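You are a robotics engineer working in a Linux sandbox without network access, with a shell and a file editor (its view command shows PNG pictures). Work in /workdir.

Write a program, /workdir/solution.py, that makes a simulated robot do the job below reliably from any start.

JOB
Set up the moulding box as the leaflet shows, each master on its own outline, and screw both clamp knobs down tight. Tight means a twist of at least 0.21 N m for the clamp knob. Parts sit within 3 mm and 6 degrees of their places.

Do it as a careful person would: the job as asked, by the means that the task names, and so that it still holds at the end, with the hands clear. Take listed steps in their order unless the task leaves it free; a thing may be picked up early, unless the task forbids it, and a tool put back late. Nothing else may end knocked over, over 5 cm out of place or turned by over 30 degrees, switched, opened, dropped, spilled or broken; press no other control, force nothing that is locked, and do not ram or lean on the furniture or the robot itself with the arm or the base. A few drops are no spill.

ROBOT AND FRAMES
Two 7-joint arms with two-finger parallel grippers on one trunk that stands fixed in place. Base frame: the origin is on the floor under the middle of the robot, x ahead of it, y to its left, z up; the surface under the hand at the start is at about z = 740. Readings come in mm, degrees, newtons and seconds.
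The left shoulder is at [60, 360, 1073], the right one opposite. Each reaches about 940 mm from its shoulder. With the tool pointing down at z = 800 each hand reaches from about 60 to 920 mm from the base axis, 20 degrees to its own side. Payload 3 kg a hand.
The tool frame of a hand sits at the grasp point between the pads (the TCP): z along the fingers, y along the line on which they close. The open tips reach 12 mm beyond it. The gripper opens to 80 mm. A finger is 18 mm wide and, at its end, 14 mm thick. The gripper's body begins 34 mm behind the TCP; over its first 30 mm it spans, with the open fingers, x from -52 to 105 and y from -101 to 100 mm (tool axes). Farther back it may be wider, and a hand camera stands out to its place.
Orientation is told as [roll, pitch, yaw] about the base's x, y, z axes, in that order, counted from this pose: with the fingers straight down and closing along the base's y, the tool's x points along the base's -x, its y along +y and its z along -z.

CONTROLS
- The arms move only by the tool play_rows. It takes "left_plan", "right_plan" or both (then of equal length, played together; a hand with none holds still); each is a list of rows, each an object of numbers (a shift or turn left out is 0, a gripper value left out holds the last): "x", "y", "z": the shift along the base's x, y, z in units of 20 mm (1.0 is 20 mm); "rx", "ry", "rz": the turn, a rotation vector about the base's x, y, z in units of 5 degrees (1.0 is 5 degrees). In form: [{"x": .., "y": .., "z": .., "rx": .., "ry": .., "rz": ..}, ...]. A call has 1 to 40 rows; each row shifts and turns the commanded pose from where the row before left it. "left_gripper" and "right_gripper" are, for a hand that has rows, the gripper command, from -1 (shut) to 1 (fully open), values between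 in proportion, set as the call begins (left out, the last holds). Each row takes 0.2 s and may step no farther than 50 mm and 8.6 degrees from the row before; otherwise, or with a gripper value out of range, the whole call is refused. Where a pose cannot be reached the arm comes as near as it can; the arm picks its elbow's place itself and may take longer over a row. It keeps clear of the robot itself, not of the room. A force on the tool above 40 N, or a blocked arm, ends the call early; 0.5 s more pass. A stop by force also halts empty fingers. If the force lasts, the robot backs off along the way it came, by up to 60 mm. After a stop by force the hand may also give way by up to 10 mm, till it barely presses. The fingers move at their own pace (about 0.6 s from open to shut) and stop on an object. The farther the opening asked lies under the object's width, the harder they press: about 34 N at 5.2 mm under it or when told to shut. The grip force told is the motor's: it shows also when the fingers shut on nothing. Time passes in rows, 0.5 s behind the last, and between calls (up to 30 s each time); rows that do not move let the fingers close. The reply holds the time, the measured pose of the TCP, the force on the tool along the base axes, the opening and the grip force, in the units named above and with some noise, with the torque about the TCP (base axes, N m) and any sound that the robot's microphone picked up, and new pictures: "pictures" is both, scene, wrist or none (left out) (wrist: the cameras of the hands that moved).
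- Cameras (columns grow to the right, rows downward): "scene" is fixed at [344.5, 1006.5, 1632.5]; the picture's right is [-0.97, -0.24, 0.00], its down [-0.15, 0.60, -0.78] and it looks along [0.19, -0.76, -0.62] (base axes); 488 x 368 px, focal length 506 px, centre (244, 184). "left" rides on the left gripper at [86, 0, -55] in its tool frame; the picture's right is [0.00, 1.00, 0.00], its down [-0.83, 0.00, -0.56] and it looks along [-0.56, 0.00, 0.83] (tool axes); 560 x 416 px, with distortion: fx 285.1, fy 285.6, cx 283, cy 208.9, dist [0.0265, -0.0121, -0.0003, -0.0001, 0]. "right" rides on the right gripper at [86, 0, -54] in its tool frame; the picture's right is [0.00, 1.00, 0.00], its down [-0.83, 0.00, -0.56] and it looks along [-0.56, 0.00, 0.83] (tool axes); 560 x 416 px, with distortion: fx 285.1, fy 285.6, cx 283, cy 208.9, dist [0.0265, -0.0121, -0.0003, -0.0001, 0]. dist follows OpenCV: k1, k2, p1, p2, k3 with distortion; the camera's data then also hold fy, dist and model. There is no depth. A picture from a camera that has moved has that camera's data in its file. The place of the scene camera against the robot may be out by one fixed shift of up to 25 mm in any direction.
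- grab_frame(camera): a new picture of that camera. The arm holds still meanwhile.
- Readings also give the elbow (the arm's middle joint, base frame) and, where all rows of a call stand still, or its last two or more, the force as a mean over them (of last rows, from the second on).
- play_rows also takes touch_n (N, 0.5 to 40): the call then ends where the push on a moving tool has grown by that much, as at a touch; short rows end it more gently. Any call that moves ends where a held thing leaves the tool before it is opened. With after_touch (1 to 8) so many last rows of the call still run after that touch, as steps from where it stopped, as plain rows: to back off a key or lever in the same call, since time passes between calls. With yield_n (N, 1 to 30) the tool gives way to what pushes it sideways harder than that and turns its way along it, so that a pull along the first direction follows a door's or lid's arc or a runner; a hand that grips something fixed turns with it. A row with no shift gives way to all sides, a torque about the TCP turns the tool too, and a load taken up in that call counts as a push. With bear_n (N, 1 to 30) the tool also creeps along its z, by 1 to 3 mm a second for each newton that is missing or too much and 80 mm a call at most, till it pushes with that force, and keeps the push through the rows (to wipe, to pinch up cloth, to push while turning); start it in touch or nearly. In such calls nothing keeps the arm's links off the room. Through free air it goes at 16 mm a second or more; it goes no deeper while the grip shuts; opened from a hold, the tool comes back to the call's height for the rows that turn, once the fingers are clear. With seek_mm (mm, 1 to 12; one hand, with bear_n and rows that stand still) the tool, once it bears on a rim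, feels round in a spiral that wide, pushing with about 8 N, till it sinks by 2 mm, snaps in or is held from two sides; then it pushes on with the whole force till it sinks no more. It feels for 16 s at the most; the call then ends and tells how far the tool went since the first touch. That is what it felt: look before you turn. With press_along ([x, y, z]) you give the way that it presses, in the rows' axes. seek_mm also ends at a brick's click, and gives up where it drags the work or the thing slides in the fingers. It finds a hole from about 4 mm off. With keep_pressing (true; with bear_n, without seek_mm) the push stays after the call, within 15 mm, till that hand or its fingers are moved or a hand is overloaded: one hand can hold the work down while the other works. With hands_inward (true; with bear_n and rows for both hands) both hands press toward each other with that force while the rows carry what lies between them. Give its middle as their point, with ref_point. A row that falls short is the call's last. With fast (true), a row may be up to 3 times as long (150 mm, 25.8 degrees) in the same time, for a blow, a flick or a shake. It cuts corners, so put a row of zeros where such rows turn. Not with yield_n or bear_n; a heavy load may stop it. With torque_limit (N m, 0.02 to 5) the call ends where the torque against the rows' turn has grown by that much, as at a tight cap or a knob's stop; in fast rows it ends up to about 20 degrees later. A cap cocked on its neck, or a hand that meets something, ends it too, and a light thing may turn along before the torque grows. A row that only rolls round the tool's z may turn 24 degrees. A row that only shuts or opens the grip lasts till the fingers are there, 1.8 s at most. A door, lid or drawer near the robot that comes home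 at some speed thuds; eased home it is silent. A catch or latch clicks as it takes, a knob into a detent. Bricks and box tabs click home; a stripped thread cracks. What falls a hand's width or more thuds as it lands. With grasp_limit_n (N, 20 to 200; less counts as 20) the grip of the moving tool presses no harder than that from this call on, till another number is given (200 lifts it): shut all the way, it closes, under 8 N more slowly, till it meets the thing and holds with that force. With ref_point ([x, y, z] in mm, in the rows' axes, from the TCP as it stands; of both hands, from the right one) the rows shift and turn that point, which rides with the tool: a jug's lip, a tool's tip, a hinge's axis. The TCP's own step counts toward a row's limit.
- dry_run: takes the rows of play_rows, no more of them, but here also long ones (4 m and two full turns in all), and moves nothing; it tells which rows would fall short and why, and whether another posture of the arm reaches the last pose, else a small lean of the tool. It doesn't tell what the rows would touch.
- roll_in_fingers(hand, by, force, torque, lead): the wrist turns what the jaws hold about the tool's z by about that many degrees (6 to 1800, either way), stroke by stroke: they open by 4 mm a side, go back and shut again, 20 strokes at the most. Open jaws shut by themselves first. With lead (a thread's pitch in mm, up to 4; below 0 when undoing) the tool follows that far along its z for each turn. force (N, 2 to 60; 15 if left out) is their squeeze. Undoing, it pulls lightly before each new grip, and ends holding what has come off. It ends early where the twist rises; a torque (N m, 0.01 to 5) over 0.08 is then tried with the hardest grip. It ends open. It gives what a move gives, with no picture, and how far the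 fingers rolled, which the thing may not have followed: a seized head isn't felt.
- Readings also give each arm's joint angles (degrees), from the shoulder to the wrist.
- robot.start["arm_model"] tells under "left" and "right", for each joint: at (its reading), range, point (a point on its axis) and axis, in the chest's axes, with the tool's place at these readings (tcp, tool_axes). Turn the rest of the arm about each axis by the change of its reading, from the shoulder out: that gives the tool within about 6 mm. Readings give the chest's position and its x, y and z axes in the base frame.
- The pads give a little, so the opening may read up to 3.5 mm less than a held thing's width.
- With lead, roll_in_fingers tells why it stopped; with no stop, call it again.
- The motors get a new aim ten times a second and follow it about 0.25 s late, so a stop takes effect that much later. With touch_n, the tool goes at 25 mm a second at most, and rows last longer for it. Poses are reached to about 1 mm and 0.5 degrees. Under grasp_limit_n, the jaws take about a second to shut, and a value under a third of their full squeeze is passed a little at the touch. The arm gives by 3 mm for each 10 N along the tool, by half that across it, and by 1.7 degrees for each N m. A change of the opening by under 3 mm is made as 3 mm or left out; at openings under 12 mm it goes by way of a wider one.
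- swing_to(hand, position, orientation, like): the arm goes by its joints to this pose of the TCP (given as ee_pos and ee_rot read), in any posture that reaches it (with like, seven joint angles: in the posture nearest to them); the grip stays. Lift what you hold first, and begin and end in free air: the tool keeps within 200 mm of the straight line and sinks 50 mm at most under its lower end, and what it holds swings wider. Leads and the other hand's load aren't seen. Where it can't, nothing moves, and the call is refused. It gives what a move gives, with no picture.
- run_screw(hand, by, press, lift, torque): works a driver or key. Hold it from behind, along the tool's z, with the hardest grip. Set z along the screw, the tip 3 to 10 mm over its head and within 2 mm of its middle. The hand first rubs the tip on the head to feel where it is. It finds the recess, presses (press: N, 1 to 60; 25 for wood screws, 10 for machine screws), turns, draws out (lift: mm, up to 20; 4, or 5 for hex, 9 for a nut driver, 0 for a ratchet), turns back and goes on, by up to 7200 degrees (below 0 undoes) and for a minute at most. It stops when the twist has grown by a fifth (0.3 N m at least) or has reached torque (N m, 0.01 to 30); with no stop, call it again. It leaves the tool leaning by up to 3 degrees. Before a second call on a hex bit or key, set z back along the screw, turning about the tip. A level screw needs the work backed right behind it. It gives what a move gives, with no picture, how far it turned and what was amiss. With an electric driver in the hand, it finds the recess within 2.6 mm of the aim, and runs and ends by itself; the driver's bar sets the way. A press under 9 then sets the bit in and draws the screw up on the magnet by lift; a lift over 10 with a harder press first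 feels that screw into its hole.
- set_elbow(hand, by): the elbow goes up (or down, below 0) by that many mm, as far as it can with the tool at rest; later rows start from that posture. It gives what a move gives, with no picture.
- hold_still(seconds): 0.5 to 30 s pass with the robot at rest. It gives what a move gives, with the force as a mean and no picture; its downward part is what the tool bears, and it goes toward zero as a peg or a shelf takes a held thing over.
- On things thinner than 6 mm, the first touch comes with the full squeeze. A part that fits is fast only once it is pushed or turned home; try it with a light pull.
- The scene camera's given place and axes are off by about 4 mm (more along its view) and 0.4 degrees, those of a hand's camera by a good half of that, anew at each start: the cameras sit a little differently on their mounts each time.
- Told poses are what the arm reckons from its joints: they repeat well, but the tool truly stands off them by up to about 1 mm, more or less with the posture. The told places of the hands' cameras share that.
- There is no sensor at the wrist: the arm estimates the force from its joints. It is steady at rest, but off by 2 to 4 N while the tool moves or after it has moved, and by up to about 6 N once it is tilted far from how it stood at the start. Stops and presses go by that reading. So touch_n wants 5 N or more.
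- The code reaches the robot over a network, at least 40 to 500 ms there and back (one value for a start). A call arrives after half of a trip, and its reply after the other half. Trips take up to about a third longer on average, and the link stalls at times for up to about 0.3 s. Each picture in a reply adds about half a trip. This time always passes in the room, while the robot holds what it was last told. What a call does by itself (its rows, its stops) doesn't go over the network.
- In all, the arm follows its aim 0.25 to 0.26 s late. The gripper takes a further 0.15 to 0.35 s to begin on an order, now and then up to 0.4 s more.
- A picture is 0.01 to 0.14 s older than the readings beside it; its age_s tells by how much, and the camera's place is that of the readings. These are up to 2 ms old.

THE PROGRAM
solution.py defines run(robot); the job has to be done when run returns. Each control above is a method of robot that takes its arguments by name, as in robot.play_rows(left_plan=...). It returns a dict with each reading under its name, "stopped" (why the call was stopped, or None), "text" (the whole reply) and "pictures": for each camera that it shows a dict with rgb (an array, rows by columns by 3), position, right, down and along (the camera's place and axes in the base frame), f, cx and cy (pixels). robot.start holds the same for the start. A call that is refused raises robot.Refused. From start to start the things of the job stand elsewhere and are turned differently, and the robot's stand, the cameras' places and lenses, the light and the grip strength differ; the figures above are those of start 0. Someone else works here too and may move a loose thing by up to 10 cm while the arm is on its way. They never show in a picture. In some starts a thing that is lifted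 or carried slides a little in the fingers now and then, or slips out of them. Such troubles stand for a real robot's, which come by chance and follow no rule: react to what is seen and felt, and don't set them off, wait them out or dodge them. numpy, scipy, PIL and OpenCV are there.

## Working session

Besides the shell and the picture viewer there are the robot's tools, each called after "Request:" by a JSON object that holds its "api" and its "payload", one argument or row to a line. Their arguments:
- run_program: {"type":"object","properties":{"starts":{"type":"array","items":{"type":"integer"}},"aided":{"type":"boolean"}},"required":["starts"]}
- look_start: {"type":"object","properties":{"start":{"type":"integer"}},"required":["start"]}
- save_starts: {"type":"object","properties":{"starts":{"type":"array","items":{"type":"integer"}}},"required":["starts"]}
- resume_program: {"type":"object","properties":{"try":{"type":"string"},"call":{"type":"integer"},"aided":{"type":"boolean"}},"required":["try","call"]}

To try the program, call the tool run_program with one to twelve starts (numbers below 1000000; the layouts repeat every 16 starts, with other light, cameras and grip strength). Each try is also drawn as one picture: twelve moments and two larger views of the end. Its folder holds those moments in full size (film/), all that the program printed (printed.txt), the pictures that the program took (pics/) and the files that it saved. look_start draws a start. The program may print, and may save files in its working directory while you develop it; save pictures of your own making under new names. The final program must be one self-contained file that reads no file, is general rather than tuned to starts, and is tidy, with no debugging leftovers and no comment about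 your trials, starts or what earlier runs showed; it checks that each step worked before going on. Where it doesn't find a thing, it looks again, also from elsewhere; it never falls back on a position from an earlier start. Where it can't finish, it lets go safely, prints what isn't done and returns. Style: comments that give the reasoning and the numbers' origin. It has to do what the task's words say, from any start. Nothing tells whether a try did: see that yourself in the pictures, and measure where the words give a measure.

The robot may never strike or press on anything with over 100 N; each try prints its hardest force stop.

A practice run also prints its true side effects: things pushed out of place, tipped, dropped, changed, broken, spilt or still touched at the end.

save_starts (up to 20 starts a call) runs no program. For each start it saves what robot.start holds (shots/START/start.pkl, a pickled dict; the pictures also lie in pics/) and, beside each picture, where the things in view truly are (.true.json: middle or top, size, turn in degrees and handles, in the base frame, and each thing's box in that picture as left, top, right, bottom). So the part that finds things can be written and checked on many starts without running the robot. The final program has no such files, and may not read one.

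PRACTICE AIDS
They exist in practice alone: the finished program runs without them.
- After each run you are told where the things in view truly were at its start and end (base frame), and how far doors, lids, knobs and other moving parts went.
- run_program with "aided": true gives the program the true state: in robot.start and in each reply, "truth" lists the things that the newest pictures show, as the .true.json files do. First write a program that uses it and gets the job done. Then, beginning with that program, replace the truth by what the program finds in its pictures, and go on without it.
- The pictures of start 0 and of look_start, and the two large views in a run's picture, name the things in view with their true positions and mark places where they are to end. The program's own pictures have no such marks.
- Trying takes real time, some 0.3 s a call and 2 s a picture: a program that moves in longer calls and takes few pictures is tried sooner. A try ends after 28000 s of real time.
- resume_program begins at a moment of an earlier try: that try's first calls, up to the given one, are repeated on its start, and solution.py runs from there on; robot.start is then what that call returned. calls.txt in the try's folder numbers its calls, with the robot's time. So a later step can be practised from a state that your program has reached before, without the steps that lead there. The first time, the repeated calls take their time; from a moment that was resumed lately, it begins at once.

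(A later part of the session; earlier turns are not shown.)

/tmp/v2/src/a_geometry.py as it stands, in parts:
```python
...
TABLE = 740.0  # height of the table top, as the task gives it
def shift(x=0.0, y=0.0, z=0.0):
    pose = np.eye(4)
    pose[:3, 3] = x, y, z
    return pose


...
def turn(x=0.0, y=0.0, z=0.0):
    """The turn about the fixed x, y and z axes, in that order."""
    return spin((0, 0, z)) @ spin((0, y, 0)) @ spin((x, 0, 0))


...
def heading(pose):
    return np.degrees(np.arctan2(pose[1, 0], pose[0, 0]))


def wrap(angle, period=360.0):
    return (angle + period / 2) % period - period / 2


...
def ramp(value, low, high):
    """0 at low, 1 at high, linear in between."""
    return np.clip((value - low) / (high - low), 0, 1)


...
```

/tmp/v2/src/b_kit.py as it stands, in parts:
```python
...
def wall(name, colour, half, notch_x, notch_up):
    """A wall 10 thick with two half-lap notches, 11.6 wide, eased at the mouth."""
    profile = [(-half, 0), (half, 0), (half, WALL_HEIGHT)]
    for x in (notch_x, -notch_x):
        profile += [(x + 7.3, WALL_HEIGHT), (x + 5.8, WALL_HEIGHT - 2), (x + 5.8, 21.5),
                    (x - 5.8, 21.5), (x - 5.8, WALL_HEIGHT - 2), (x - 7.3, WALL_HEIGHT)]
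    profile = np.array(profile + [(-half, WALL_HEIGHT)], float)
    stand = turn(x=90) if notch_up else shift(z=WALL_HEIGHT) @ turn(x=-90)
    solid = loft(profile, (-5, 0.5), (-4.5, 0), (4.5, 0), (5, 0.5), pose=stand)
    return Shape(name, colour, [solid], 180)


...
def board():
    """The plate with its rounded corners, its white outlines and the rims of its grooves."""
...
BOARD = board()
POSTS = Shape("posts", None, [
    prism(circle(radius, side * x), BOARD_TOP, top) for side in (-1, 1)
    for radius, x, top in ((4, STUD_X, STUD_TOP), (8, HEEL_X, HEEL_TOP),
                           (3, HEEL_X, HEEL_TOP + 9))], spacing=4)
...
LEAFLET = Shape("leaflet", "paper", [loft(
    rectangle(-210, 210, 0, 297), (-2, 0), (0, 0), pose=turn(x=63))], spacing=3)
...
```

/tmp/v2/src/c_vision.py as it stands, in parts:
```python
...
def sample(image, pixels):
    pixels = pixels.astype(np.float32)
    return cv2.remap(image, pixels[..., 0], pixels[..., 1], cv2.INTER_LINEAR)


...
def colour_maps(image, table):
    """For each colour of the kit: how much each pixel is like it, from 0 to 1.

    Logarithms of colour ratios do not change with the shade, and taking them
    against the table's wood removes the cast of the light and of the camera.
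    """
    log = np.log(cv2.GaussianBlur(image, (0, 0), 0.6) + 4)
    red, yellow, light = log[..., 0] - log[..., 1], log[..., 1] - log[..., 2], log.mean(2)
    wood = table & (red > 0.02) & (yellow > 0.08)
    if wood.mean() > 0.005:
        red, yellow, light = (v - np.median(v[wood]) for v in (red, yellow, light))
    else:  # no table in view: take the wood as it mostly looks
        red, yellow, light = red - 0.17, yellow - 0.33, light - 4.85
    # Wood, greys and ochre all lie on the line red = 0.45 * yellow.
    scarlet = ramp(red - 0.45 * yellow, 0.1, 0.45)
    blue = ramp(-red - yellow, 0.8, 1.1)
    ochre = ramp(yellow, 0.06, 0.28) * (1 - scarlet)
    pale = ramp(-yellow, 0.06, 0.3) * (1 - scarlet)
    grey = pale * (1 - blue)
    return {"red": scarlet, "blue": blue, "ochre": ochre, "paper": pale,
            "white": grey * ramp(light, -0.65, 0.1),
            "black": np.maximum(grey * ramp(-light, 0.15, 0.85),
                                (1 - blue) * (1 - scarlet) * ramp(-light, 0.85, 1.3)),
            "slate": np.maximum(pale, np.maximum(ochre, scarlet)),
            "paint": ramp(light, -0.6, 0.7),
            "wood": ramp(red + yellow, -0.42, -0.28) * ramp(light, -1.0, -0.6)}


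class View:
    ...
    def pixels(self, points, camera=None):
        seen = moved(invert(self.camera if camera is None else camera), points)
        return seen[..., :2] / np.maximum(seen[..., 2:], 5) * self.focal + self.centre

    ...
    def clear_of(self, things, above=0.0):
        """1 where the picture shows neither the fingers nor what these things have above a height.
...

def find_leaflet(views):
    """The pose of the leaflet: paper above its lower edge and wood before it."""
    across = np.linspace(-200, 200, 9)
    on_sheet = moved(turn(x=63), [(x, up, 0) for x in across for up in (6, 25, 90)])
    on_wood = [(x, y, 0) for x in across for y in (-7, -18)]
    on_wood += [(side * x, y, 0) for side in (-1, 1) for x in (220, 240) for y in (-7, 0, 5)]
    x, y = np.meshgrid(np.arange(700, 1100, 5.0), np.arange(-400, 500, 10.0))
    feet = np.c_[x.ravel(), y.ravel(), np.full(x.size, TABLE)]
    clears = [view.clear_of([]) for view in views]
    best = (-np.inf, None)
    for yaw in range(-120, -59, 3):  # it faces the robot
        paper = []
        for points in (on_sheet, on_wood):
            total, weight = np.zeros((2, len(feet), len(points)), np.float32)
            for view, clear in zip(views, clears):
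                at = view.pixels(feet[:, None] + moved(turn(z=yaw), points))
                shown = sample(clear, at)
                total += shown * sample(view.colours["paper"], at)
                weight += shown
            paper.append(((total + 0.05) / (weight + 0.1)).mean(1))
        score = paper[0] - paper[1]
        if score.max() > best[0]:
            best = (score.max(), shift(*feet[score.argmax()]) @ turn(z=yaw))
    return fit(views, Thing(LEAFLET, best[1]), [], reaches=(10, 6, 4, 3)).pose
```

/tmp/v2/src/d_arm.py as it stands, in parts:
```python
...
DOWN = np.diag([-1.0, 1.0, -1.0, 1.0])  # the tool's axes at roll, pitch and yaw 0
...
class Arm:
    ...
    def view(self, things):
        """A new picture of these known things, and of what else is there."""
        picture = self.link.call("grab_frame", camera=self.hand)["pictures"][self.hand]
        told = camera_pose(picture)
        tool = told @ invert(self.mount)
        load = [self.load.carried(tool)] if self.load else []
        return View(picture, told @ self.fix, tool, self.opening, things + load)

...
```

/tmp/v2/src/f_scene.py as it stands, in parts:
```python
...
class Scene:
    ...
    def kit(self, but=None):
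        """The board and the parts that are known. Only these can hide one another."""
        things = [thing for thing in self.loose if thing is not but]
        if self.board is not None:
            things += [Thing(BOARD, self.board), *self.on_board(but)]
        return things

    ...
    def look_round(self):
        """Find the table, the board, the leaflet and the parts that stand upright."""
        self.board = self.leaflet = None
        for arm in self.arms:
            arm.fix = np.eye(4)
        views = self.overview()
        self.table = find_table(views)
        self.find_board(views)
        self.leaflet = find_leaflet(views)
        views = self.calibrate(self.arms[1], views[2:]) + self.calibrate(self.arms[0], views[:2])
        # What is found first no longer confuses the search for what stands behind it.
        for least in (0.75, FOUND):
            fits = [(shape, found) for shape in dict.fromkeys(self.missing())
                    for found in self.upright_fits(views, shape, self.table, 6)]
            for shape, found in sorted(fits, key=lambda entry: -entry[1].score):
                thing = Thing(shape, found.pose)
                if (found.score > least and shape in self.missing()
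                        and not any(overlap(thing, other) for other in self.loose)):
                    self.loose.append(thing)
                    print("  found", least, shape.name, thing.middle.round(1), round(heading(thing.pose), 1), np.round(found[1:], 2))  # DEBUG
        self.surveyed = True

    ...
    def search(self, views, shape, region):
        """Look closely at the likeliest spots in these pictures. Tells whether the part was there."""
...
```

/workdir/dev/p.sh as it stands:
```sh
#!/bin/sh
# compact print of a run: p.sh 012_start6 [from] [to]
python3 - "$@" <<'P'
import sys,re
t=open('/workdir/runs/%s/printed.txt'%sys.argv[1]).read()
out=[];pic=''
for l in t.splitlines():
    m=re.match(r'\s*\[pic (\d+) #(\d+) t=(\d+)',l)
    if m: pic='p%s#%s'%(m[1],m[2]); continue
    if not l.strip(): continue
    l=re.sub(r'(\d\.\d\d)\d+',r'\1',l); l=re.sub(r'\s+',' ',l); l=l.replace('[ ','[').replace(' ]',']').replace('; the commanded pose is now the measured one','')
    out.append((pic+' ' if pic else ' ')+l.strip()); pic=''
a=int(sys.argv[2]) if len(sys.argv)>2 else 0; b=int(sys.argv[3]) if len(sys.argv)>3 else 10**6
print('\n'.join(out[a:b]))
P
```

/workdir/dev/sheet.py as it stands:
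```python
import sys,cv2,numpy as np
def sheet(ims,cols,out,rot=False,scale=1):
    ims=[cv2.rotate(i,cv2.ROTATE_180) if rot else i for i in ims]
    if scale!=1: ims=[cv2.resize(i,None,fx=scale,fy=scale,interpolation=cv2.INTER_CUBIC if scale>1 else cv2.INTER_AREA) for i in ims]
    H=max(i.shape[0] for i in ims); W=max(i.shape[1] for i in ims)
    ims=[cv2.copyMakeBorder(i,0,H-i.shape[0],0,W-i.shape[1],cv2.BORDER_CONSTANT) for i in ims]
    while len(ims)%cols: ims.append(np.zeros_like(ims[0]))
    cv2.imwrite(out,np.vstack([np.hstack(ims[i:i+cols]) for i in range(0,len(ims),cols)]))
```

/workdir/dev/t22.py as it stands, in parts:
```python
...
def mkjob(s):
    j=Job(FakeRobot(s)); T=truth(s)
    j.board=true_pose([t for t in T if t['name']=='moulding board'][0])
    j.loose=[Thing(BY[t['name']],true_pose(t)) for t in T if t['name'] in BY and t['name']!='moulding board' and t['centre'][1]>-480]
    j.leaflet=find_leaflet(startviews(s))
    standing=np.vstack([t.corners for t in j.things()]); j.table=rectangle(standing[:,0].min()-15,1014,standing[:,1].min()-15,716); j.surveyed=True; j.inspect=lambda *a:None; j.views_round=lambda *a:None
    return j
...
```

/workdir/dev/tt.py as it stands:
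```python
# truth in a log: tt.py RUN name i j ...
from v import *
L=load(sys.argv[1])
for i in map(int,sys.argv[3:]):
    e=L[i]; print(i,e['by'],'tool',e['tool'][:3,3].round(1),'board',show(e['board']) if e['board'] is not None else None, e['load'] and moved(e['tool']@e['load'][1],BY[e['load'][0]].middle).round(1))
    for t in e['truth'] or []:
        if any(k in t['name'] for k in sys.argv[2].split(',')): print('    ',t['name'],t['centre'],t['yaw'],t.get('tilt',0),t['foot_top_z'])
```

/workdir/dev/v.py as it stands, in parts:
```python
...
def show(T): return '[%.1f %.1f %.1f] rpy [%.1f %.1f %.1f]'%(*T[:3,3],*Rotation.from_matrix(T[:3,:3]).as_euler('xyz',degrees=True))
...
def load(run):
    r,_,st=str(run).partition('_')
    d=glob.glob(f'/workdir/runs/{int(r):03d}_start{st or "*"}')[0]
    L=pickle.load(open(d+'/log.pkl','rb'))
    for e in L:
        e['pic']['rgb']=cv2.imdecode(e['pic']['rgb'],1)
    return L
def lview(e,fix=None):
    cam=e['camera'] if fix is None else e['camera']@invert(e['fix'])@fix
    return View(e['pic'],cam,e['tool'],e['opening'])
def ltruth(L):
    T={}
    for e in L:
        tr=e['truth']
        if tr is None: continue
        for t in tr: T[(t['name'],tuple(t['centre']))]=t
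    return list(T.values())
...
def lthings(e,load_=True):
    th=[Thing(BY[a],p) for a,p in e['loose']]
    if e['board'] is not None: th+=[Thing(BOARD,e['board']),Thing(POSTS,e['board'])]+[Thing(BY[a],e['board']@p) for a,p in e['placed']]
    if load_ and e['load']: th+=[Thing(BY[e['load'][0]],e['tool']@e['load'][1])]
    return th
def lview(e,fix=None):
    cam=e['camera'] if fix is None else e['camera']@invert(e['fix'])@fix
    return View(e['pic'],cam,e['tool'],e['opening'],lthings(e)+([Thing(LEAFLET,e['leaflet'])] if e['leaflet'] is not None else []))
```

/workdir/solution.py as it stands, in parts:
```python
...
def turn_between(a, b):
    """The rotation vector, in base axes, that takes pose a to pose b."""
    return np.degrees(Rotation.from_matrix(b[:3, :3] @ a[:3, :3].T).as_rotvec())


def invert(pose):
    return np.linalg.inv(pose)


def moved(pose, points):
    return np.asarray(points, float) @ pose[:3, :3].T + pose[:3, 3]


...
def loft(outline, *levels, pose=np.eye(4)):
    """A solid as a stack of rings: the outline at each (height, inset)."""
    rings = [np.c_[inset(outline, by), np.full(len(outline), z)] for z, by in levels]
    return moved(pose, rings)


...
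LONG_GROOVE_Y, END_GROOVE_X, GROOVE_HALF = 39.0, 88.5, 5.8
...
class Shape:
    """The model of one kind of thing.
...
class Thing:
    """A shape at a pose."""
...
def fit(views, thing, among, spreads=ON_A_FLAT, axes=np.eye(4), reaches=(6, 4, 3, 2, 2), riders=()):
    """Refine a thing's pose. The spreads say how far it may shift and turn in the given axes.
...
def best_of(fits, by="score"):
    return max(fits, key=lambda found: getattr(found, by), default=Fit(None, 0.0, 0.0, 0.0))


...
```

```bash
cd /workdir/dev && sed -n 1,400p ../runs/013_start103/replies.txt | grep -A1 -E "touch_n|gripper': -1" | cut -c1-330 | head -24; cat t28.py; cat t12.py
```

```text
#36 play_rows {'right_plan': 12, 'touch_n': 8}
    t: 67.5 | right_ee_pos: [715.1, -338.2, 754.7] | right_ee_rot: [0.3, 0.3, 91.6] | right_ft_force: [-0.1, -0.1, 1.0] | right_ft_torque: [-0.02, 0.13, -0.01] | right_width: 55.0 | right_grasp_force: 0.0 | right_joint angles: [-7.4, 46.6, 9.7, 99.6, -12.8, 35.2, -81.7] | right joints allow a turn about the tool's z of: [240.0, 
#37 play_rows {'right_plan': 1, 'right_gripper': -1.0}
    t: 69.1 | right_ee_pos: [715.1, -338.3, 754.7] | right_ee_rot: [0.3, 0.3, 91.6] | right_ft_force: [-0.1, -0.1, 0.9] | right_mean force: [-0.23, -0.05, 0.93] | right_ft_torque: [-0.01, 0.14, -0.02] | right_width: 42.3 | right_grasp_force: 32.9 | right_joint angles: [-7.4, 46.6, 9.7, 99.6, -12.8, 35.2, -81.7] | right joints al
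--
#45 play_rows {'right_plan': 5, 'touch_n': 8}
    t: 81.9 | right_ee_pos: [657.7, -2.9, 774.5] | right_ee_rot: [0.6, 0.8, -37.5] | right_ft_force: [0.2, -1.9, 2.3] | right_ft_torque: [0.13, 0.23, 0.13] | right_width: 42.1 | right_grasp_force: 32.7 | right_joint angles: [35.3, 49.4, -5.4, 89.7, 7.7, 41.0, 63.5] | right joints allow a turn about the tool's z of: [70.0, -300.0
--
#53 play_rows {'right_plan': 12, 'touch_n': 8}
    t: 94.5 | right_ee_pos: [592.6, -201.9, 754.9] | right_ee_rot: [0.1, -0.1, -45.6] | right_ft_force: [-0.1, 0.8, 1.1] | right_ft_torque: [-0.17, 0.1, 0.12] | right_width: 50.1 | right_grasp_force: 0.2 | right_joint angles: [25.3, 34.9, -7.6, 123.3, 11.5, 22.3, 54.1] | right joints allow a turn about the tool's z of: [100.0, -
#54 play_rows {'right_plan': 1, 'right_gripper': -1.0}
    t: 95.7 | right_ee_pos: [592.6, -201.9, 754.9] | right_ee_rot: [0.1, -0.1, -45.6] | right_ft_force: [0.0, 1.0, 1.4] | right_mean force: [-0.07, 0.87, 1.35] | right_ft_torque: [-0.19, 0.1, 0.14] | right_width: 36.8 | right_grasp_force: 32.9 | right_joint angles: [25.4, 34.9, -7.6, 123.3, 11.4, 22.3, 54.1] | right joints allow
--
#63 play_rows {'right_plan': 5, 'touch_n': 8}
    t: 109.8 | right_ee_pos: [662.2, 49.7, 778.7] | right_ee_rot: [0.6, -1.1, 116.1] | right_ft_force: [0.5, 0.9, 1.2] | right_ft_torque: [-0.08, 0.24, 0.17] | right_width: 37.0 | right_grasp_force: 33.0 | right_joint angles: [27.8, 55.0, 8.2, 78.5, -7.5, 47.5, -78.5] | right joints allow a turn about the tool's z of: [220.0, -1
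--
#72 play_rows {'right_plan': 12, 'touch_n': 8}
    t: 126.7 | right_ee_pos: [512.6, -187.3, 754.4] | right_ee_rot: [0.1, -0.1, -172.0] | right_ft_force: [0.5, -0.2, 1.6] | right_ft_torque: [-0.02, 0.14, 0.07] | right_width: 50.8 | right_grasp_force: 0.0 | right_joint angles: [1.4, 29.6, 15.1, 136.3, -27.0, 16.8, -147.4] | right joints allow a turn about the tool's z of: [330
#73 play_rows {'right_plan': 1, 'right_gripper': -1.0}
    t: 128.4 | right_ee_pos: [512.6, -187.3, 754.4] | right_ee_rot: [0.1, -0.1, -172.0] | right_ft_force: [0.5, -0.5, 1.5] | right_mean force: [0.37, -0.37, 1.39] | right_ft_torque: [-0.01, 0.14, 0.08] | right_width: 37.7 | right_grasp_force: 33.4 | right_joint angles: [1.4, 29.6, 15.1, 136.3, -27.0, 16.8, -147.4] | right joints
--
#82 play_rows {'right_plan': 5, 'touch_n': 8}
    t: 141.5 | right_ee_pos: [662.5, 103.4, 773.1] | right_ee_rot: [0.0, -0.8, 47.0] | right_ft_force: [-0.3, -0.1, 0.3] | right_ft_torque: [0.04, 0.1, 0.19] | right_width: 37.7 | right_grasp_force: 33.3 | right_joint angles: [38.4, 61.3, -1.3, 67.1, 1.6, 50.8, -10.2] | right joints allow a turn about the tool's z of: [140.0, -2
--
# take / load / sits on a log
from v import *
np.set_printoptions(suppress=True,linewidth=200,legacy="1.25")
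for run in sys.argv[1:]:
  L=load(run); n=int(run.split('_')[1]); prev=set()
  for i,e in enumerate(L):
    j=ljob(e,n); v=lview(e); arm=j.arms[e['hand']=='right']
    if e['by'] in('lower_into','set_down'):
        arm.load=Thing(BY[e['load'][0]],e['load'][1]); print(i,e['load'][0]); j.look_at_load(arm,v)
    if e['by']=='put_in':
        j.look_at_board(v)
        for s in j.seats:
            if s.filled and j.seats.index(s) not in prev: print(i,end=' '); j.sits([v],s); prev.add(j.seats.index(s))
    if e['by']=='take' and not e['load']:
        t=min(j.loose,key=lambda t:length(t.middle-v.tool[:3,3]))
        f=fit([v],t,j.kit(but=t),reaches=(10,6,4,3,2,2)); g=[fit([v],Thing(t.shape,shift(x,y)@t.pose),j.kit(but=t),reaches=(10,6,4,3,2,2)) for x,y in((35,0),(0,35),(-35,0),(0,-35))]
        print(i,'take',t.shape.name,np.round(f[1:],2),'off',[(round(a.sharp,2),round(a.score,2)) for a in g])
# overlay sheet: t12.py all|load|none RUN:idx,idx RUN:idx ...
from v import *
import sys
ims=[]
for a in sys.argv[2:]:
  run,ids=a.split(':'); L=load(run)
  for i in map(int,ids.split(',')):
    e=L[i]; v=lview(e)
    items=[(BY[e['load'][0]],e['tool']@e['load'][1])] if e['load'] and sys.argv[1]!='none' else []
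    if sys.argv[1]=='all' and e['board'] is not None: items+=[(BY[a],p) for a,p in e['loose']]+[(BOARD,e['board']),(POSTS,e['board'])]+[(BY[a],e['board']@p) for a,p in e['placed']]
    im=draw(v,items); cv2.putText(im,run+':'+str(i),(5,20),0,.7,(255,0,255),2); ims.append(im)
sheet(ims,3,'/tmp/a.png')
```

```bash
cd /workdir/dev && cat > t33.py <<'E'
# put-ins: height by the arm's own readings, seek displacement in tool axes
from v import *
import re,os
np.set_printoptions(suppress=True,precision=1,linewidth=200)
SEAT={'master':19,'wall':14,'strap':58,'knob':75.5}
rows={}
for d in sorted(glob.glob('/workdir/runs/%s_*'%sys.argv[1])):
    txt=open(d+'/replies.txt').read().split('\n#'); calls=[]
    for c in txt:
        m=re.search(r'(\w+)_ee_pos: (\[.*?\]) \| \w+_ee_rot: (\[.*?\])',c)
        calls.append((c.split('\n')[0], m and shift(*eval(m[2]))@turn(*eval(m[3]))@DOWN))
    pr=open(d+'/printed.txt').read()
    takes=[(int(m[1]),m[2]) for m in re.finditer(r'#(\d+) t=\d+\]\ntake (\w+ \w+)',pr)]
    for k,(n,name) in enumerate(takes):
        end=takes[k+1][0] if k+1<len(takes) else len(calls)
        seg=calls[n:end]
        g=[i for i,c in enumerate(seg) if "gripper': -1.0" in c[0]]
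        if not g: continue
        G=seg[g[0]][1]
        f=[i for i,c in enumerate(seg) if i>g[0] and 'touch_n' in c[0] and c[1] is not None]
        if not f: continue
        F=seg[f[0]][1]; kind=name.split()[1]
        s=''
        if f[0]+1<len(seg) and 'seek' in seg[f[0]+1][0] and seg[f[0]+1][1] is not None:
            S=seg[f[0]+1][1]; s=' seek -> %.1f tool xy %s'%(S[2,3]-G[2,3]-SEAT[kind],(F[:3,:3].T@(S-F)[:3,3])[:2])
        rows.setdefault(name if kind=='wall' else kind,[]).append('%s:%.1f%s'%(d.split('start')[1],F[2,3]-G[2,3]-SEAT[kind],s))
for k,v in rows.items(): print(k,' | '.join(v)); print()
E
python3 t33.py 013
```

```text
master 100:-0.3 | 100:-0.2 | 100:-19.1 | 100:0.1 | 101:0.0 | 101:0.1 | 101:0.1 | 103:0.8 | 103:4.8 seek -> -0.5 tool xy [-2.2  1.9] | 103:-0.3 | 104:-0.1 | 104:0.0 | 104:-0.1 | 109:0.0 | 109:3.9 seek -> 0.0 tool xy [-1.6  1.9] | 109:0.3 | 111:-0.1 | 111:4.3 seek -> 0.2 tool xy [2.2 0.9] | 111:-18.8 | 111:0.1 | 96:0.1 | 96:-0.4 | 96:0.7 | 97:0.4 | 97:0.0 | 97:5.1 seek -> -0.3 tool xy [-1.5 -2.2] | 98:0.0 | 98:-0.2 | 98:-0.2 | 99:-0.1 | 99:-0.4 | 99:0.1

long wall 100:4.6 | 100:5.4 | 101:0.0 | 103:0.1 | 103:-0.1 | 104:-0.1 | 104:0.0 | 109:0.3 | 109:-0.1 | 111:0.2 | 111:-0.1 | 96:0.0 | 96:0.1 | 97:0.2 | 97:0.0 | 98:0.0 | 98:0.2 | 99:-0.3 | 99:-0.1

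end wall 100:-13.9 | 100:20.0 seek -> 10.3 tool xy [ 9.  -0.5] | 100:-12.6 | 100:-13.0 | 100:-14.0 | 100:-14.3 | 103:0.2 | 103:3.6 | 104:0.1 | 104:2.9 seek -> -0.5 tool xy [-0.3  1.1] | 109:4.6 seek -> 0.1 tool xy [1.3 0.1] | 109:0.2 | 111:3.1 | 111:3.4 | 96:-0.2 | 96:3.3 seek -> -0.3 tool xy [1.5 1.9] | 97:4.8 seek -> -0.3 tool xy [ 2.9 -0.3] | 97:1.4 | 98:-0.1 | 98:0.9 | 99:0.4 | 99:4.4 seek -> -0.1 tool xy [2.6 0.2]

strap 103:1.7 | 103:0.1 | 104:0.1 | 104:-0.2 | 109:-0.1 | 109:-0.4 | 111:-0.3 | 111:0.0 | 96:0.2 | 96:-58.0 | 96:-0.1 | 97:-0.2 | 97:0.3 | 98:-0.2 | 98:10.2 seek -> 0.1 tool xy [-0.8 -2.6] | 99:0.0 | 99:-0.3

knob 103:7.9 seek -> -0.2 tool xy [-0.4  1.2] | 104:0.1 | 104:-0.1 | 109:8.0 seek -> 0.2 tool xy [0.4 0.4] | 109:-0.2 | 111:0.0 | 111:-0.2 | 96:8.8 seek -> 0.0 tool xy [0.6 2.1] | 96:-75.5 | 96:-0.2 | 97:7.7 seek -> -0.3 tool xy [ 0.1 -1.3] | 97:8.3 seek -> 0.1 tool xy [-0.7  1. ] | 98:8.0 seek -> -0.2 tool xy [1.7 2.6] | 98:-0.2 | 99:-0.3 | 99:7.8 seek -> -2.0 tool xy [ 0.7 -1. ]
```

```bash
cd /workdir/dev && cat > t34.py <<'E'
# wall bevel: fit held walls with z free, for several models
from v import *
import solution
np.set_printoptions(suppress=True,precision=2,linewidth=200)
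def wall2(name,colour,half,notch_x,notch_up,b,H=44.0,t=5.0):
    profile=[(-half,0),(half,0),(half,H)]
    for x in (notch_x,-notch_x):
        profile+=[(x+7.3,H),(x+5.8,H-2),(x+5.8,21.5),(x-5.8,21.5),(x-5.8,H-2),(x-7.3,H)]
    profile=np.array(profile+[(-half,H)],float)
    stand=turn(x=90) if notch_up else shift(z=H)@turn(x=-90)
    return Shape(name,colour,[loft(profile,(-t,b),(-t+b,0),(t-b,0),(t,b),pose=stand)],180)
data={'long wall':[], 'end wall':[]}
for r in ['13_96','13_97','13_98','13_99','13_103','13_104','13_109','13_111','13_100']:
    L=load(r)
    for i,e in enumerate(L):
        if e['by']=='lower_into' and e['load'][0] in data and L[i-1]['by']=='take' and len([d for d in data[e['load'][0]] if d[0]==r])<2:
            v=lview(e); # true height in the fingers from the take
            data[e['load'][0]].append((r,i,v,e['load'][1],lthings(e,False)))
for name,args in (('long wall',('white',105,END_GROOVE_X,True)),('end wall',('blue',55,LONG_GROOVE_Y,False))):
  for b in (0.2,0.5,0.8,1.2,1.6):
    S=wall2(name,*args,b); res=[]
    for r,i,v,held,among in data[name]:
        f=best_of((fit([v],Thing(S,v.tool@shift(x)@held),among,(2,1,2,0.7,1,2),v.tool,(12,8,5,3,2,2)) for x in(0,-2,2)),'sharp')
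        ch=invert(v.tool)@f.pose
        res.append(np.r_[moved(ch,S.middle)-moved(held,S.middle),turn_between(held,ch),f.sharp])
    res=np.array(res); print(name,b,len(res),'median',np.median(res,0),'std',res.std(0))
E
python3 t34.py
```

```text
long wall 0.2 18 median [-0.35 -0.24  2.96 -0.3   0.65 -0.01  0.83] std [0.49 0.53 1.91 0.37 0.22 0.19 0.06]
long wall 0.5 18 median [-0.19 -0.28  2.86 -0.35  0.48 -0.02  0.82] std [0.48 0.51 1.85 0.27 0.31 0.2  0.06]
long wall 0.8 18 median [-0.06 -0.17  1.88 -0.18  0.31 -0.04  0.82] std [0.5  0.5  1.9  0.22 0.37 0.2  0.06]
long wall 1.2 18 median [ 0.18 -0.08  1.36 -0.12 -0.16 -0.05  0.78] std [0.49 0.48 1.88 0.38 0.36 0.2  0.05]
long wall 1.6 18 median [ 0.41  0.1   0.54 -0.06 -0.42 -0.07  0.77] std [0.5  0.5  1.72 0.58 0.36 0.19 0.04]
end wall 0.2 18 median [-0.08  0.06  0.04 -0.15  0.18 -0.01  0.91] std [1.05 0.36 0.77 0.37 0.26 0.17 0.03]
end wall 0.5 18 median [ 0.1   0.06 -0.45 -0.15  0.15 -0.02  0.91] std [1.07 0.36 0.73 0.38 0.23 0.18 0.03]
end wall 0.8 18 median [ 0.4   0.06 -0.72 -0.15  0.19 -0.01  0.92] std [1.11 0.36 0.67 0.37 0.25 0.17 0.03]
end wall 1.2 18 median [ 0.61  0.05 -1.14 -0.15  0.19 -0.02  0.92] std [1.14 0.36 0.65 0.38 0.24 0.18 0.02]
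end wall 1.6 18 median [ 0.79  0.04 -1.56 -0.13  0.21  0.02  0.9 ] std [1.23 0.37 0.6  0.54 0.25 0.18 0.02]
```

```bash
cd /workdir && dev/p.sh 013_start101 | cut -c1-200 | tail -62 | head -48; cd dev; python3 tt.py 13_101 "long,board" 36 39 42; python3 t12.py all 13_101:36,37,38,39,40,41
```

```text
 width 43.4 for 44.2 31.3 [-0.7 -0.3 0.1]
p19#80 firm [-0.2 -0.6 -0.6] [0.1 -0.1 -0.5] [0.84 0.84 283.68] 43.4
 slid [0.4 -0.5 -1.] [0.1 0.5 -0.2] [0.85 0.84 275.68] 43.4
 board [-0.54 -0.55 0.05] [-0. -0. 0.11] [0.61 0.57 3052.96]
p20#82 firm [-0.2 -0.6 -0.6] [0.1 0. -0.6] [0.84 0.84 285.84] 43.4
 slid [0.2 -0.5 -0.9] [0.2 0.4 -0.5] [0.84 0.84 281.52] 43.4
 board [-1.41 0.13 0.88] [-0. -0. 0.11] [0.67 0.52 2717.62]
 off aim [0.7 -0.23 -0.48] [0.17 0.16 0.15]
 stopped [0.9 -0.33 -0.28] [2.3, -2.1, 6.0] [0.28, -0.09, 0.11]
p21#88 board [0.07 -0.59 -0.24] [-0. -0. 0.19] [0.7 0.57 2765.39]
 placed butterfly master [0.6 0.33 -0.36] [0.1 0.8 0.2] [0.79 0.79 361.43]
p22#93 take long wall left cost 3.5 lean 0 [-0.2 0.1 0.6] [0.2 0. -0.1] [0.96 0.95 763.62]
 width 10.1 for 10.0 31.1 [0.6 0.3 0.5]
 Trouble: the long wall slipped out of the fingers.
p25#105 guess long wall [673. 422. 749.] tilt 76 [0.86 0.86 2332.48]
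 guess long wall [655. 430. 762.] tilt 0 [0.34 0.26 1667.85]
 guess long wall [660. 395. 762.] tilt 0 [0.32 0.25 1673.57]
 guess long wall [451. 398. 836.] tilt 56 [0. 0. 20.]
p28#113 [658.4 405.5 762.] tilt 0 [0.33 0.24 1860.82] 1.0
 [672.8 422. 749.] tilt 76 [0.84 0.84 2584.37] 1.0
 [672.8 422. 749.] tilt 76 [0.84 0.84 2588.05] 1.0
 examined long wall [672.8 422. 749.] tilt 76 -81 [0.84 0.84 2584.37]
p29#117 take long wall left cost 4.1 lean 0 [-0.4 -0.3 0.1] [-0. -0. 0.1] [0.93 0.93 780.38]
 width 10.1 for 10.0 31.3 [0.8 -0.8 -0.7]
p30#123 firm [-0.5 -0.4 0.2] [0.1 0.5 0.1] [0.73 0.69 581.89] 10.1
 slid [-0.8 -0.5 4.1] [-0.4 0.7 0.1] [0.83 0.75 586.33] 10.1
 board [1.86 1.31 -1.5] [-0. -0. -0.34] [0.92 0.76 2212.58]
p31#125 firm [-0.4 -0.4 0.1] [0. 0.4 0.1] [0.74 0.7 583.78] 10.1
 slid [-0.5 -0.4 0.2] [0. 0.4 0.1] [0.75 0.71 580.79] 10.1
 board [-0.13 -0.51 0.04] [0. -0. -0.02] [0.81 0.68 2661.05]
 off aim [0.57 -0.68 -0.43] [0.19 -0.14 0.04]
 stopped [0.37 0.42 0.57] [-0.1, -0.1, 0.2] [-0.18, 0.21, 0.02]
p32#131 board [0.67 0.36 0.73] [0. 0. -0.03] [0.83 0.71 3238.12]
 placed long wall [0.02 0.26 0.31] [0.3 0.1 -0.] [0.96 0.95 743.46]
 detour long wall inf direct inf
 Trouble: no hand can get at the long wall.
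p35#138 guess long wall [673. 422. 749.] tilt 76 [0.87 0.86 2405.24]
 guess long wall [655. 430. 762.] tilt 0 [0.35 0.25 1644.33]
 guess long wall [660. 395. 762.] tilt 0 [0.34 0.25 1666.64]
p38#145 [652.7 443.4 762.] tilt 0 [0.34 0.25 1900.03] 1.0
 [672.9 421.8 748.3] tilt 77 [0.85 0.84 2631.13] 1.0
 [672.9 421.8 748.3] tilt 77 [0.85 0.84 2625.25] 1.0
 examined long wall [672.9 421.8 748.3] tilt 77 -81 [0.85 0.84 2631.13]
 detour long wall inf direct inf
 Trouble: no hand can get at the long wall.
p41#152 guess long wall [673. 422. 749.] tilt 76 [0.85 0.85 2331.25]
 guess long wall [655. 430. 762.] tilt 0 [0.35 0.25 1654.53]
 guess long wall [660. 395. 762.] tilt 0 [0.32 0.24 1669.58]
36 views_round tool [657.1 463.5 935.6] board [737.9 45.3 740.4] rpy [-0.0 0.0 87.8] None
     moulding board [737.0, 46.0, 782.0] 88.0 0 [740.0, 824.0]
     long wall [672.0, 422.0, 745.0] -81.0 90 [740.0, 750.0]
     long wall [777.0, 45.0, 776.0] 88.0 0 [754.0, 798.0]
39 views_round tool [648.8 482.6 970.6] board [737.9 45.3 740.4] rpy [-0.0 0.0 87.8] None
     moulding board [737.0, 46.0, 782.0] 88.0 0 [740.0, 824.0]
     long wall [672.0, 422.0, 745.0] -81.0 90 [740.0, 750.0]
     long wall [777.0, 45.0, 776.0] 88.0 0 [754.0, 798.0]
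42 views_round tool [656.5 464.3 935.9] board [737.9 45.3 740.4] rpy [-0.0 0.0 87.8] None
     moulding board [737.0, 46.0, 782.0] 88.0 0 [740.0, 824.0]
     long wall [672.0, 422.0, 745.0] -81.0 90 [740.0, 750.0]
     long wall [777.0, 45.0, 776.0] 88.0 0 [754.0, 798.0]
```

View /tmp/a.png

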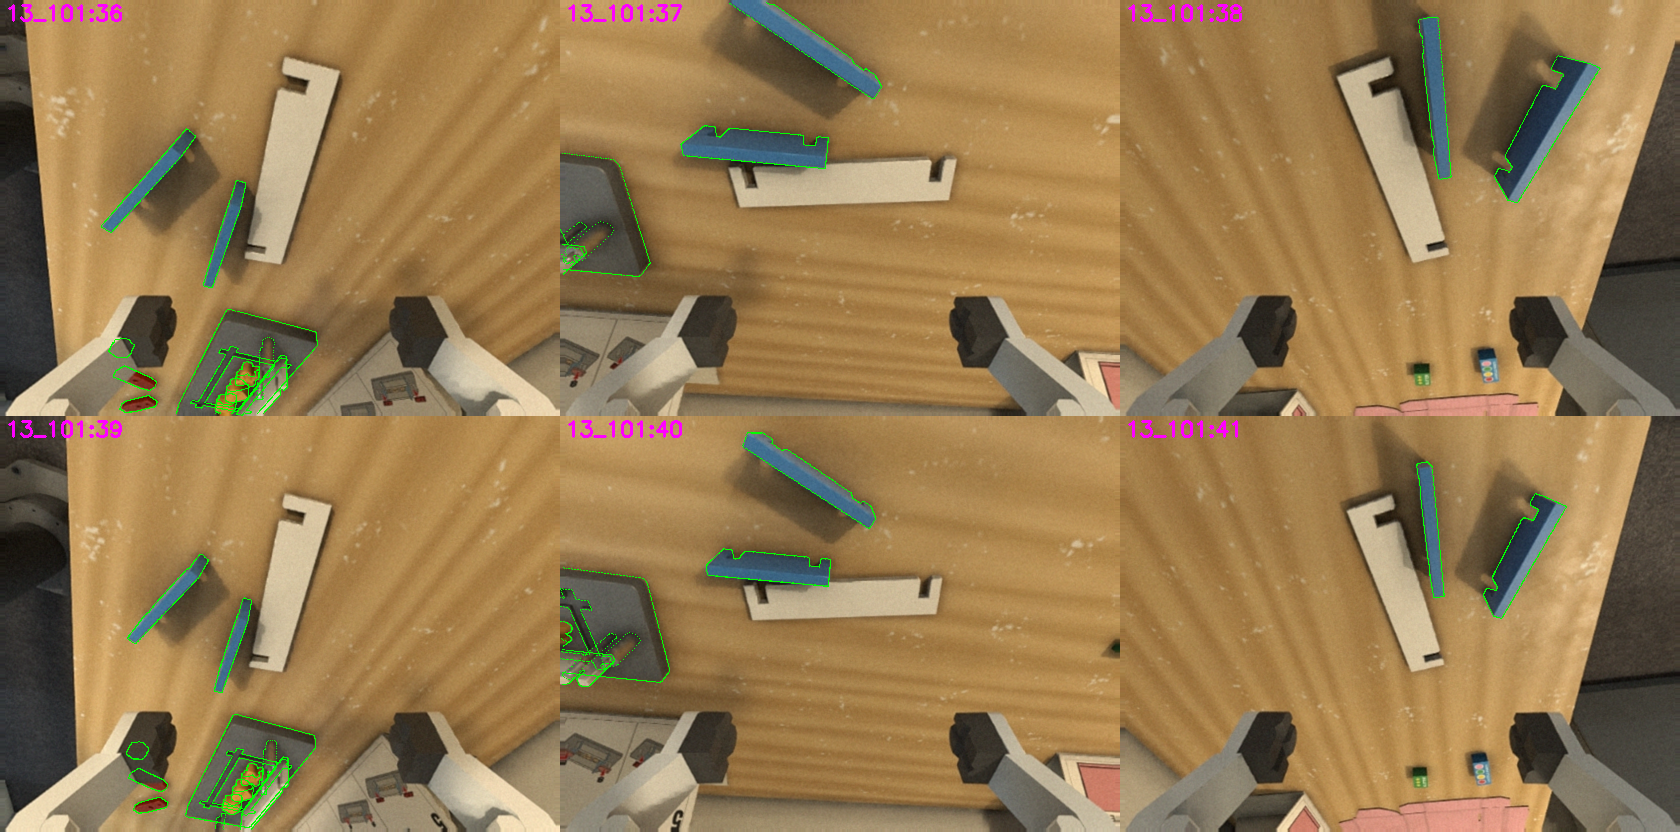

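```bash
cd /workdir && python3 - <<'E'
import re
def sub(f,a,b,n=1):
    s=open(f).read(); assert s.count(a)>=1,(f,a); assert n!=1 or s.count(a)==1,(f,a,s.count(a)); open(f,'w').write(s.replace(a,b))
V='src/c_vision.py'; K='src/b_kit.py'; S='src/f_scene.py'; J='src/g_job.py'; P='src/e_planning.py'; A='src/d_arm.py'
sub(K,"loft(profile, (-5, 0.5), (-4.5, 0), (4.5, 0), (5, 0.5), pose=stand)","loft(profile, (-5, 0.7), (-4.3, 0), (4.3, 0), (5, 0.7), pose=stand)")
sub(V,'''    grey = pale * (1 - blue)
    return {"red": scarlet, "blue": blue, "ochre": ochre, "paper": pale,
            "white": grey * ramp(light, -0.65, 0.1),
            "black": np.maximum(grey * ramp(-light, 0.15, 0.85),
                                (1 - blue) * (1 - scarlet) * ramp(-light, 0.85, 1.3)),
''','''    grey = pale * (1 - blue)
    # Black plastic that mirrors a lamp is nearly as light as the wood.
    dark = 0.55 * ramp(-light, -0.2, 0.05) + 0.45 * ramp(-light, 0.45, 0.85)
    return {"red": scarlet, "blue": blue, "ochre": ochre, "paper": pale,
            "white": grey * ramp(light, -0.65, 0.1),
            "black": np.maximum(grey * dark, (1 - blue) * (1 - scarlet) * ramp(-light, 0.85, 1.3)),
''')
sub(V,'''def find_leaflet(views):
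    """The pose of the leaflet: paper above its lower edge and wood before it."""''','''def find_leaflet(views, board):
    """The pose of the leaflet: paper above its lower edge and wood before it.

    The board is as pale as paper, and is left out.
    """''')
sub(V,'''    clears = [view.clear_of([]) for view in views]
    best = (-np.inf, None)''','''    clears = [view.clear_of(board) for view in views]
    best = (-np.inf, None)''')
sub(V,"return fit(views, Thing(LEAFLET, best[1]), [], reaches=(10, 6, 4, 3)).pose","return fit(views, Thing(LEAFLET, best[1]), board, reaches=(10, 6, 4, 3)).pose")
sub(S,"self.leaflet = find_leaflet(views)","self.leaflet = find_leaflet(views, self.kit())")
E
./build.sh dev/tail.py; cd dev; cat t26.py; cat > t35.py <<'E'
# leaflet on the overview pictures of logs against the truth
from v import *
import os
for d in sorted(glob.glob('/workdir/runs/01[1-9]_*')):
    if not os.path.exists(d+'/log.pkl'): continue
    r=os.path.basename(d); r=r[:3]+'_'+r.split('start')[1]
    L=load(r); T=ltruth(L[:10]); lf=[t for t in T if t['name']=='leaflet' and abs(t['centre'][1])<500]
    b=[e['board'] for e in L if e['board'] is not None]
    if not b or not lf or L[0]['by']!='overview': continue
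    p=find_leaflet([lview(e) for e in L[:4]],[Thing(BOARD,b[0]),Thing(POSTS,b[0])]); t=lf[0]
    want=shift(*t['centre'][:2],740)@turn(z=t['yaw'])@shift(0,-96.5)
    print(r,show(p),'error',(invert(want)@p)[:2,3].round(),round(wrap(heading(p)-t['yaw']),1))
E
python3 t35.py
```

```text
# initial search offline on logs
from v import *
np.set_printoptions(suppress=True,linewidth=200,legacy="1.25")
for run in sys.argv[1:]:
    L=load(run); n=int(run.split('_')[1]); j=Job(FakeRobot(n%16 if n%16 or 1 else 0))
    it=iter(L)
    def nv(fix):
        e=next(it); e=dict(e); e['loose']=[]; 
        return lview(e,np.eye(4))
    j.overview=lambda:[nv(0) for _ in range(4)]
    j.views_round=lambda *a:[nv(0) for _ in range(3)]
    t0=time.time(); print(run); j.look_round(); print(j.table.min(0),j.table.max(0),[m.name for m in j.missing()],'cpu %.1f'%(time.time()-t0))
012_0 [873.5 86.5 740.0] rpy [-0.0 -0.0 -96.0] error [5. 4.] 1.0
012_10 [946.1 53.2 740.0] rpy [-0.0 -0.0 -102.9] error [-1.  4.] -0.9
012_13 [794.7 -18.9 740.0] rpy [-0.0 0.0 -97.0] error [ 4. -0.] -0.0
012_6 [800.2 127.8 740.0] rpy [-0.0 0.0 -88.1] error [1. 4.] -0.1
013_100 [897.0 133.5 740.0] rpy [-0.0 0.0 -90.9] error [2. 8.] 0.1
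013_101 [915.0 34.7 740.0] rpy [-0.0 -0.0 -90.0] error [4. 8.] -0.0
013_103 [869.7 1.7 740.0] rpy [-0.0 -0.0 -90.8] error [3. 4.] 1.2
013_104 [893.0 -18.8 740.0] rpy [-0.0 -0.0 -98.9] error [2. 8.] 1.1
013_106 [738.4 -64.1 740.0] rpy [0.0 -0.0 -82.2] error [ 157. -174.] 19.8
013_109 [800.8 -17.3 740.0] rpy [-0.0 -0.0 -97.9] error [1. 6.] -0.9
013_111 [885.8 159.3 740.0] rpy [0.0 -0.0 -87.4] error [-0.  4.] 0.6
013_96 [873.3 88.9 740.0] rpy [-0.0 0.0 -96.3] error [2. 3.] 0.7
013_97 [803.1 62.8 740.0] rpy [-0.0 -0.0 -80.2] error [-1.  3.] -0.2
013_98 [892.0 146.7 740.0] rpy [-0.0 0.0 -88.1] error [-2. 10.] -2.1
013_99 [830.7 136.0 740.0] rpy [-0.0 -0.0 -100.6] error [2. 3.] -0.6
```

```bash
cd /workdir && python3 - <<'E'
s=open('src/c_vision.py').read()
i=s.index('def find_leaflet')
s=s[:i]+'''def find_leaflet(views, board):
    """The pose of the leaflet: paper above its lower edge and wood before it.

    It stands behind the board, which is as pale as paper and is left out.
    """
    across = np.linspace(-200, 200, 9)
    on_sheet = moved(turn(x=63), [(x, up, 0) for x in across for up in (6, 25, 90)])
    on_wood = [(x, y, 0) for x in across for y in (-7, -18)]
    on_wood += [(side * x, y, 0) for side in (-1, 1) for x in (220, 240) for y in (-7, 0, 5)]
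    x, y = np.meshgrid(np.arange(700, 1100, 5.0), np.arange(-400, 500, 10.0))
    clears = [view.clear_of([board]) for view in views]
    guesses = []
    for yaw in range(-120, -59, 3):  # it faces the robot
        feet = np.c_[x.ravel(), y.ravel(), np.full(x.size, TABLE)]
        feet = feet[moved(turn(z=-yaw), feet - board.middle)[:, 1] > 60]
        paper = []
        for points in (on_sheet, on_wood):
            total, weight = np.zeros((2, len(feet), len(points)), np.float32)
            for view, clear in zip(views, clears):
                at = view.pixels(feet[:, None] + moved(turn(z=yaw), points))
                shown = sample(clear, at)
                total += shown * sample(view.colours["paper"], at)
                weight += shown
            paper.append(((total + 0.05) / (weight + 0.1)).mean(1))
        score = paper[0] - paper[1]
        guesses.append((score.max(), shift(*feet[score.argmax()]) @ turn(z=yaw)))
    guesses.sort(key=lambda guess: -guess[0])
    return best_of(fit(views, Thing(LEAFLET, pose), [board], reaches=(10, 6, 4, 3))
                   for _, pose in guesses[:4]).pose
'''
open('src/c_vision.py','w').write(s)
s=open('src/f_scene.py').read()
s=s.replace("find_leaflet(views, self.kit())","find_leaflet(views, Thing(BOARD, self.board))")
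open('src/f_scene.py','w').write(s)
E
./build.sh dev/tail.py; cd dev; sed -i 's/\[Thing(BOARD,b\[0\]),Thing(POSTS,b\[0\])\]/Thing(BOARD,b[0])/' t35.py; sed -i 's/find_leaflet(startviews(s))/find_leaflet(startviews(s),Thing(BOARD,j.board))/' t22.py; python3 t35.py
```

```text
012_0 [873.6 86.5 740.0] rpy [-0.0 -0.0 -96.0] error [5. 4.] 1.0
012_10 [946.2 53.2 740.0] rpy [-0.0 -0.0 -102.9] error [-1.  4.] -0.9
012_13 [794.7 -18.9 740.0] rpy [-0.0 0.0 -97.0] error [ 4. -0.] -0.0
012_6 [800.1 127.8 740.0] rpy [-0.0 0.0 -88.1] error [1. 3.] -0.1
013_100 [897.0 133.5 740.0] rpy [-0.0 0.0 -90.8] error [2. 8.] 0.2
013_101 [915.0 34.6 740.0] rpy [-0.0 -0.0 -90.0] error [4. 7.] -0.0
013_103 [869.7 1.7 740.0] rpy [-0.0 -0.0 -90.8] error [3. 4.] 1.2
013_104 [893.1 -18.7 740.0] rpy [-0.0 -0.0 -98.9] error [2. 8.] 1.1
013_106 [942.5 52.9 740.0] rpy [0.0 0.0 -101.4] error [-0.  1.] 0.6
013_109 [800.7 -17.3 740.0] rpy [-0.0 -0.0 -97.9] error [1. 6.] -0.9
013_111 [885.7 159.2 740.0] rpy [0.0 -0.0 -87.4] error [-0.  4.] 0.6
013_96 [873.3 88.9 740.0] rpy [-0.0 0.0 -96.3] error [2. 3.] 0.7
013_97 [803.1 62.8 740.0] rpy [-0.0 -0.0 -80.2] error [-1.  3.] -0.2
013_98 [892.1 146.7 740.0] rpy [-0.0 0.0 -88.2] error [-2. 10.] -2.2
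013_99 [830.7 136.0 740.0] rpy [-0.0 -0.0 -100.6] error [2. 3.] -0.6
```

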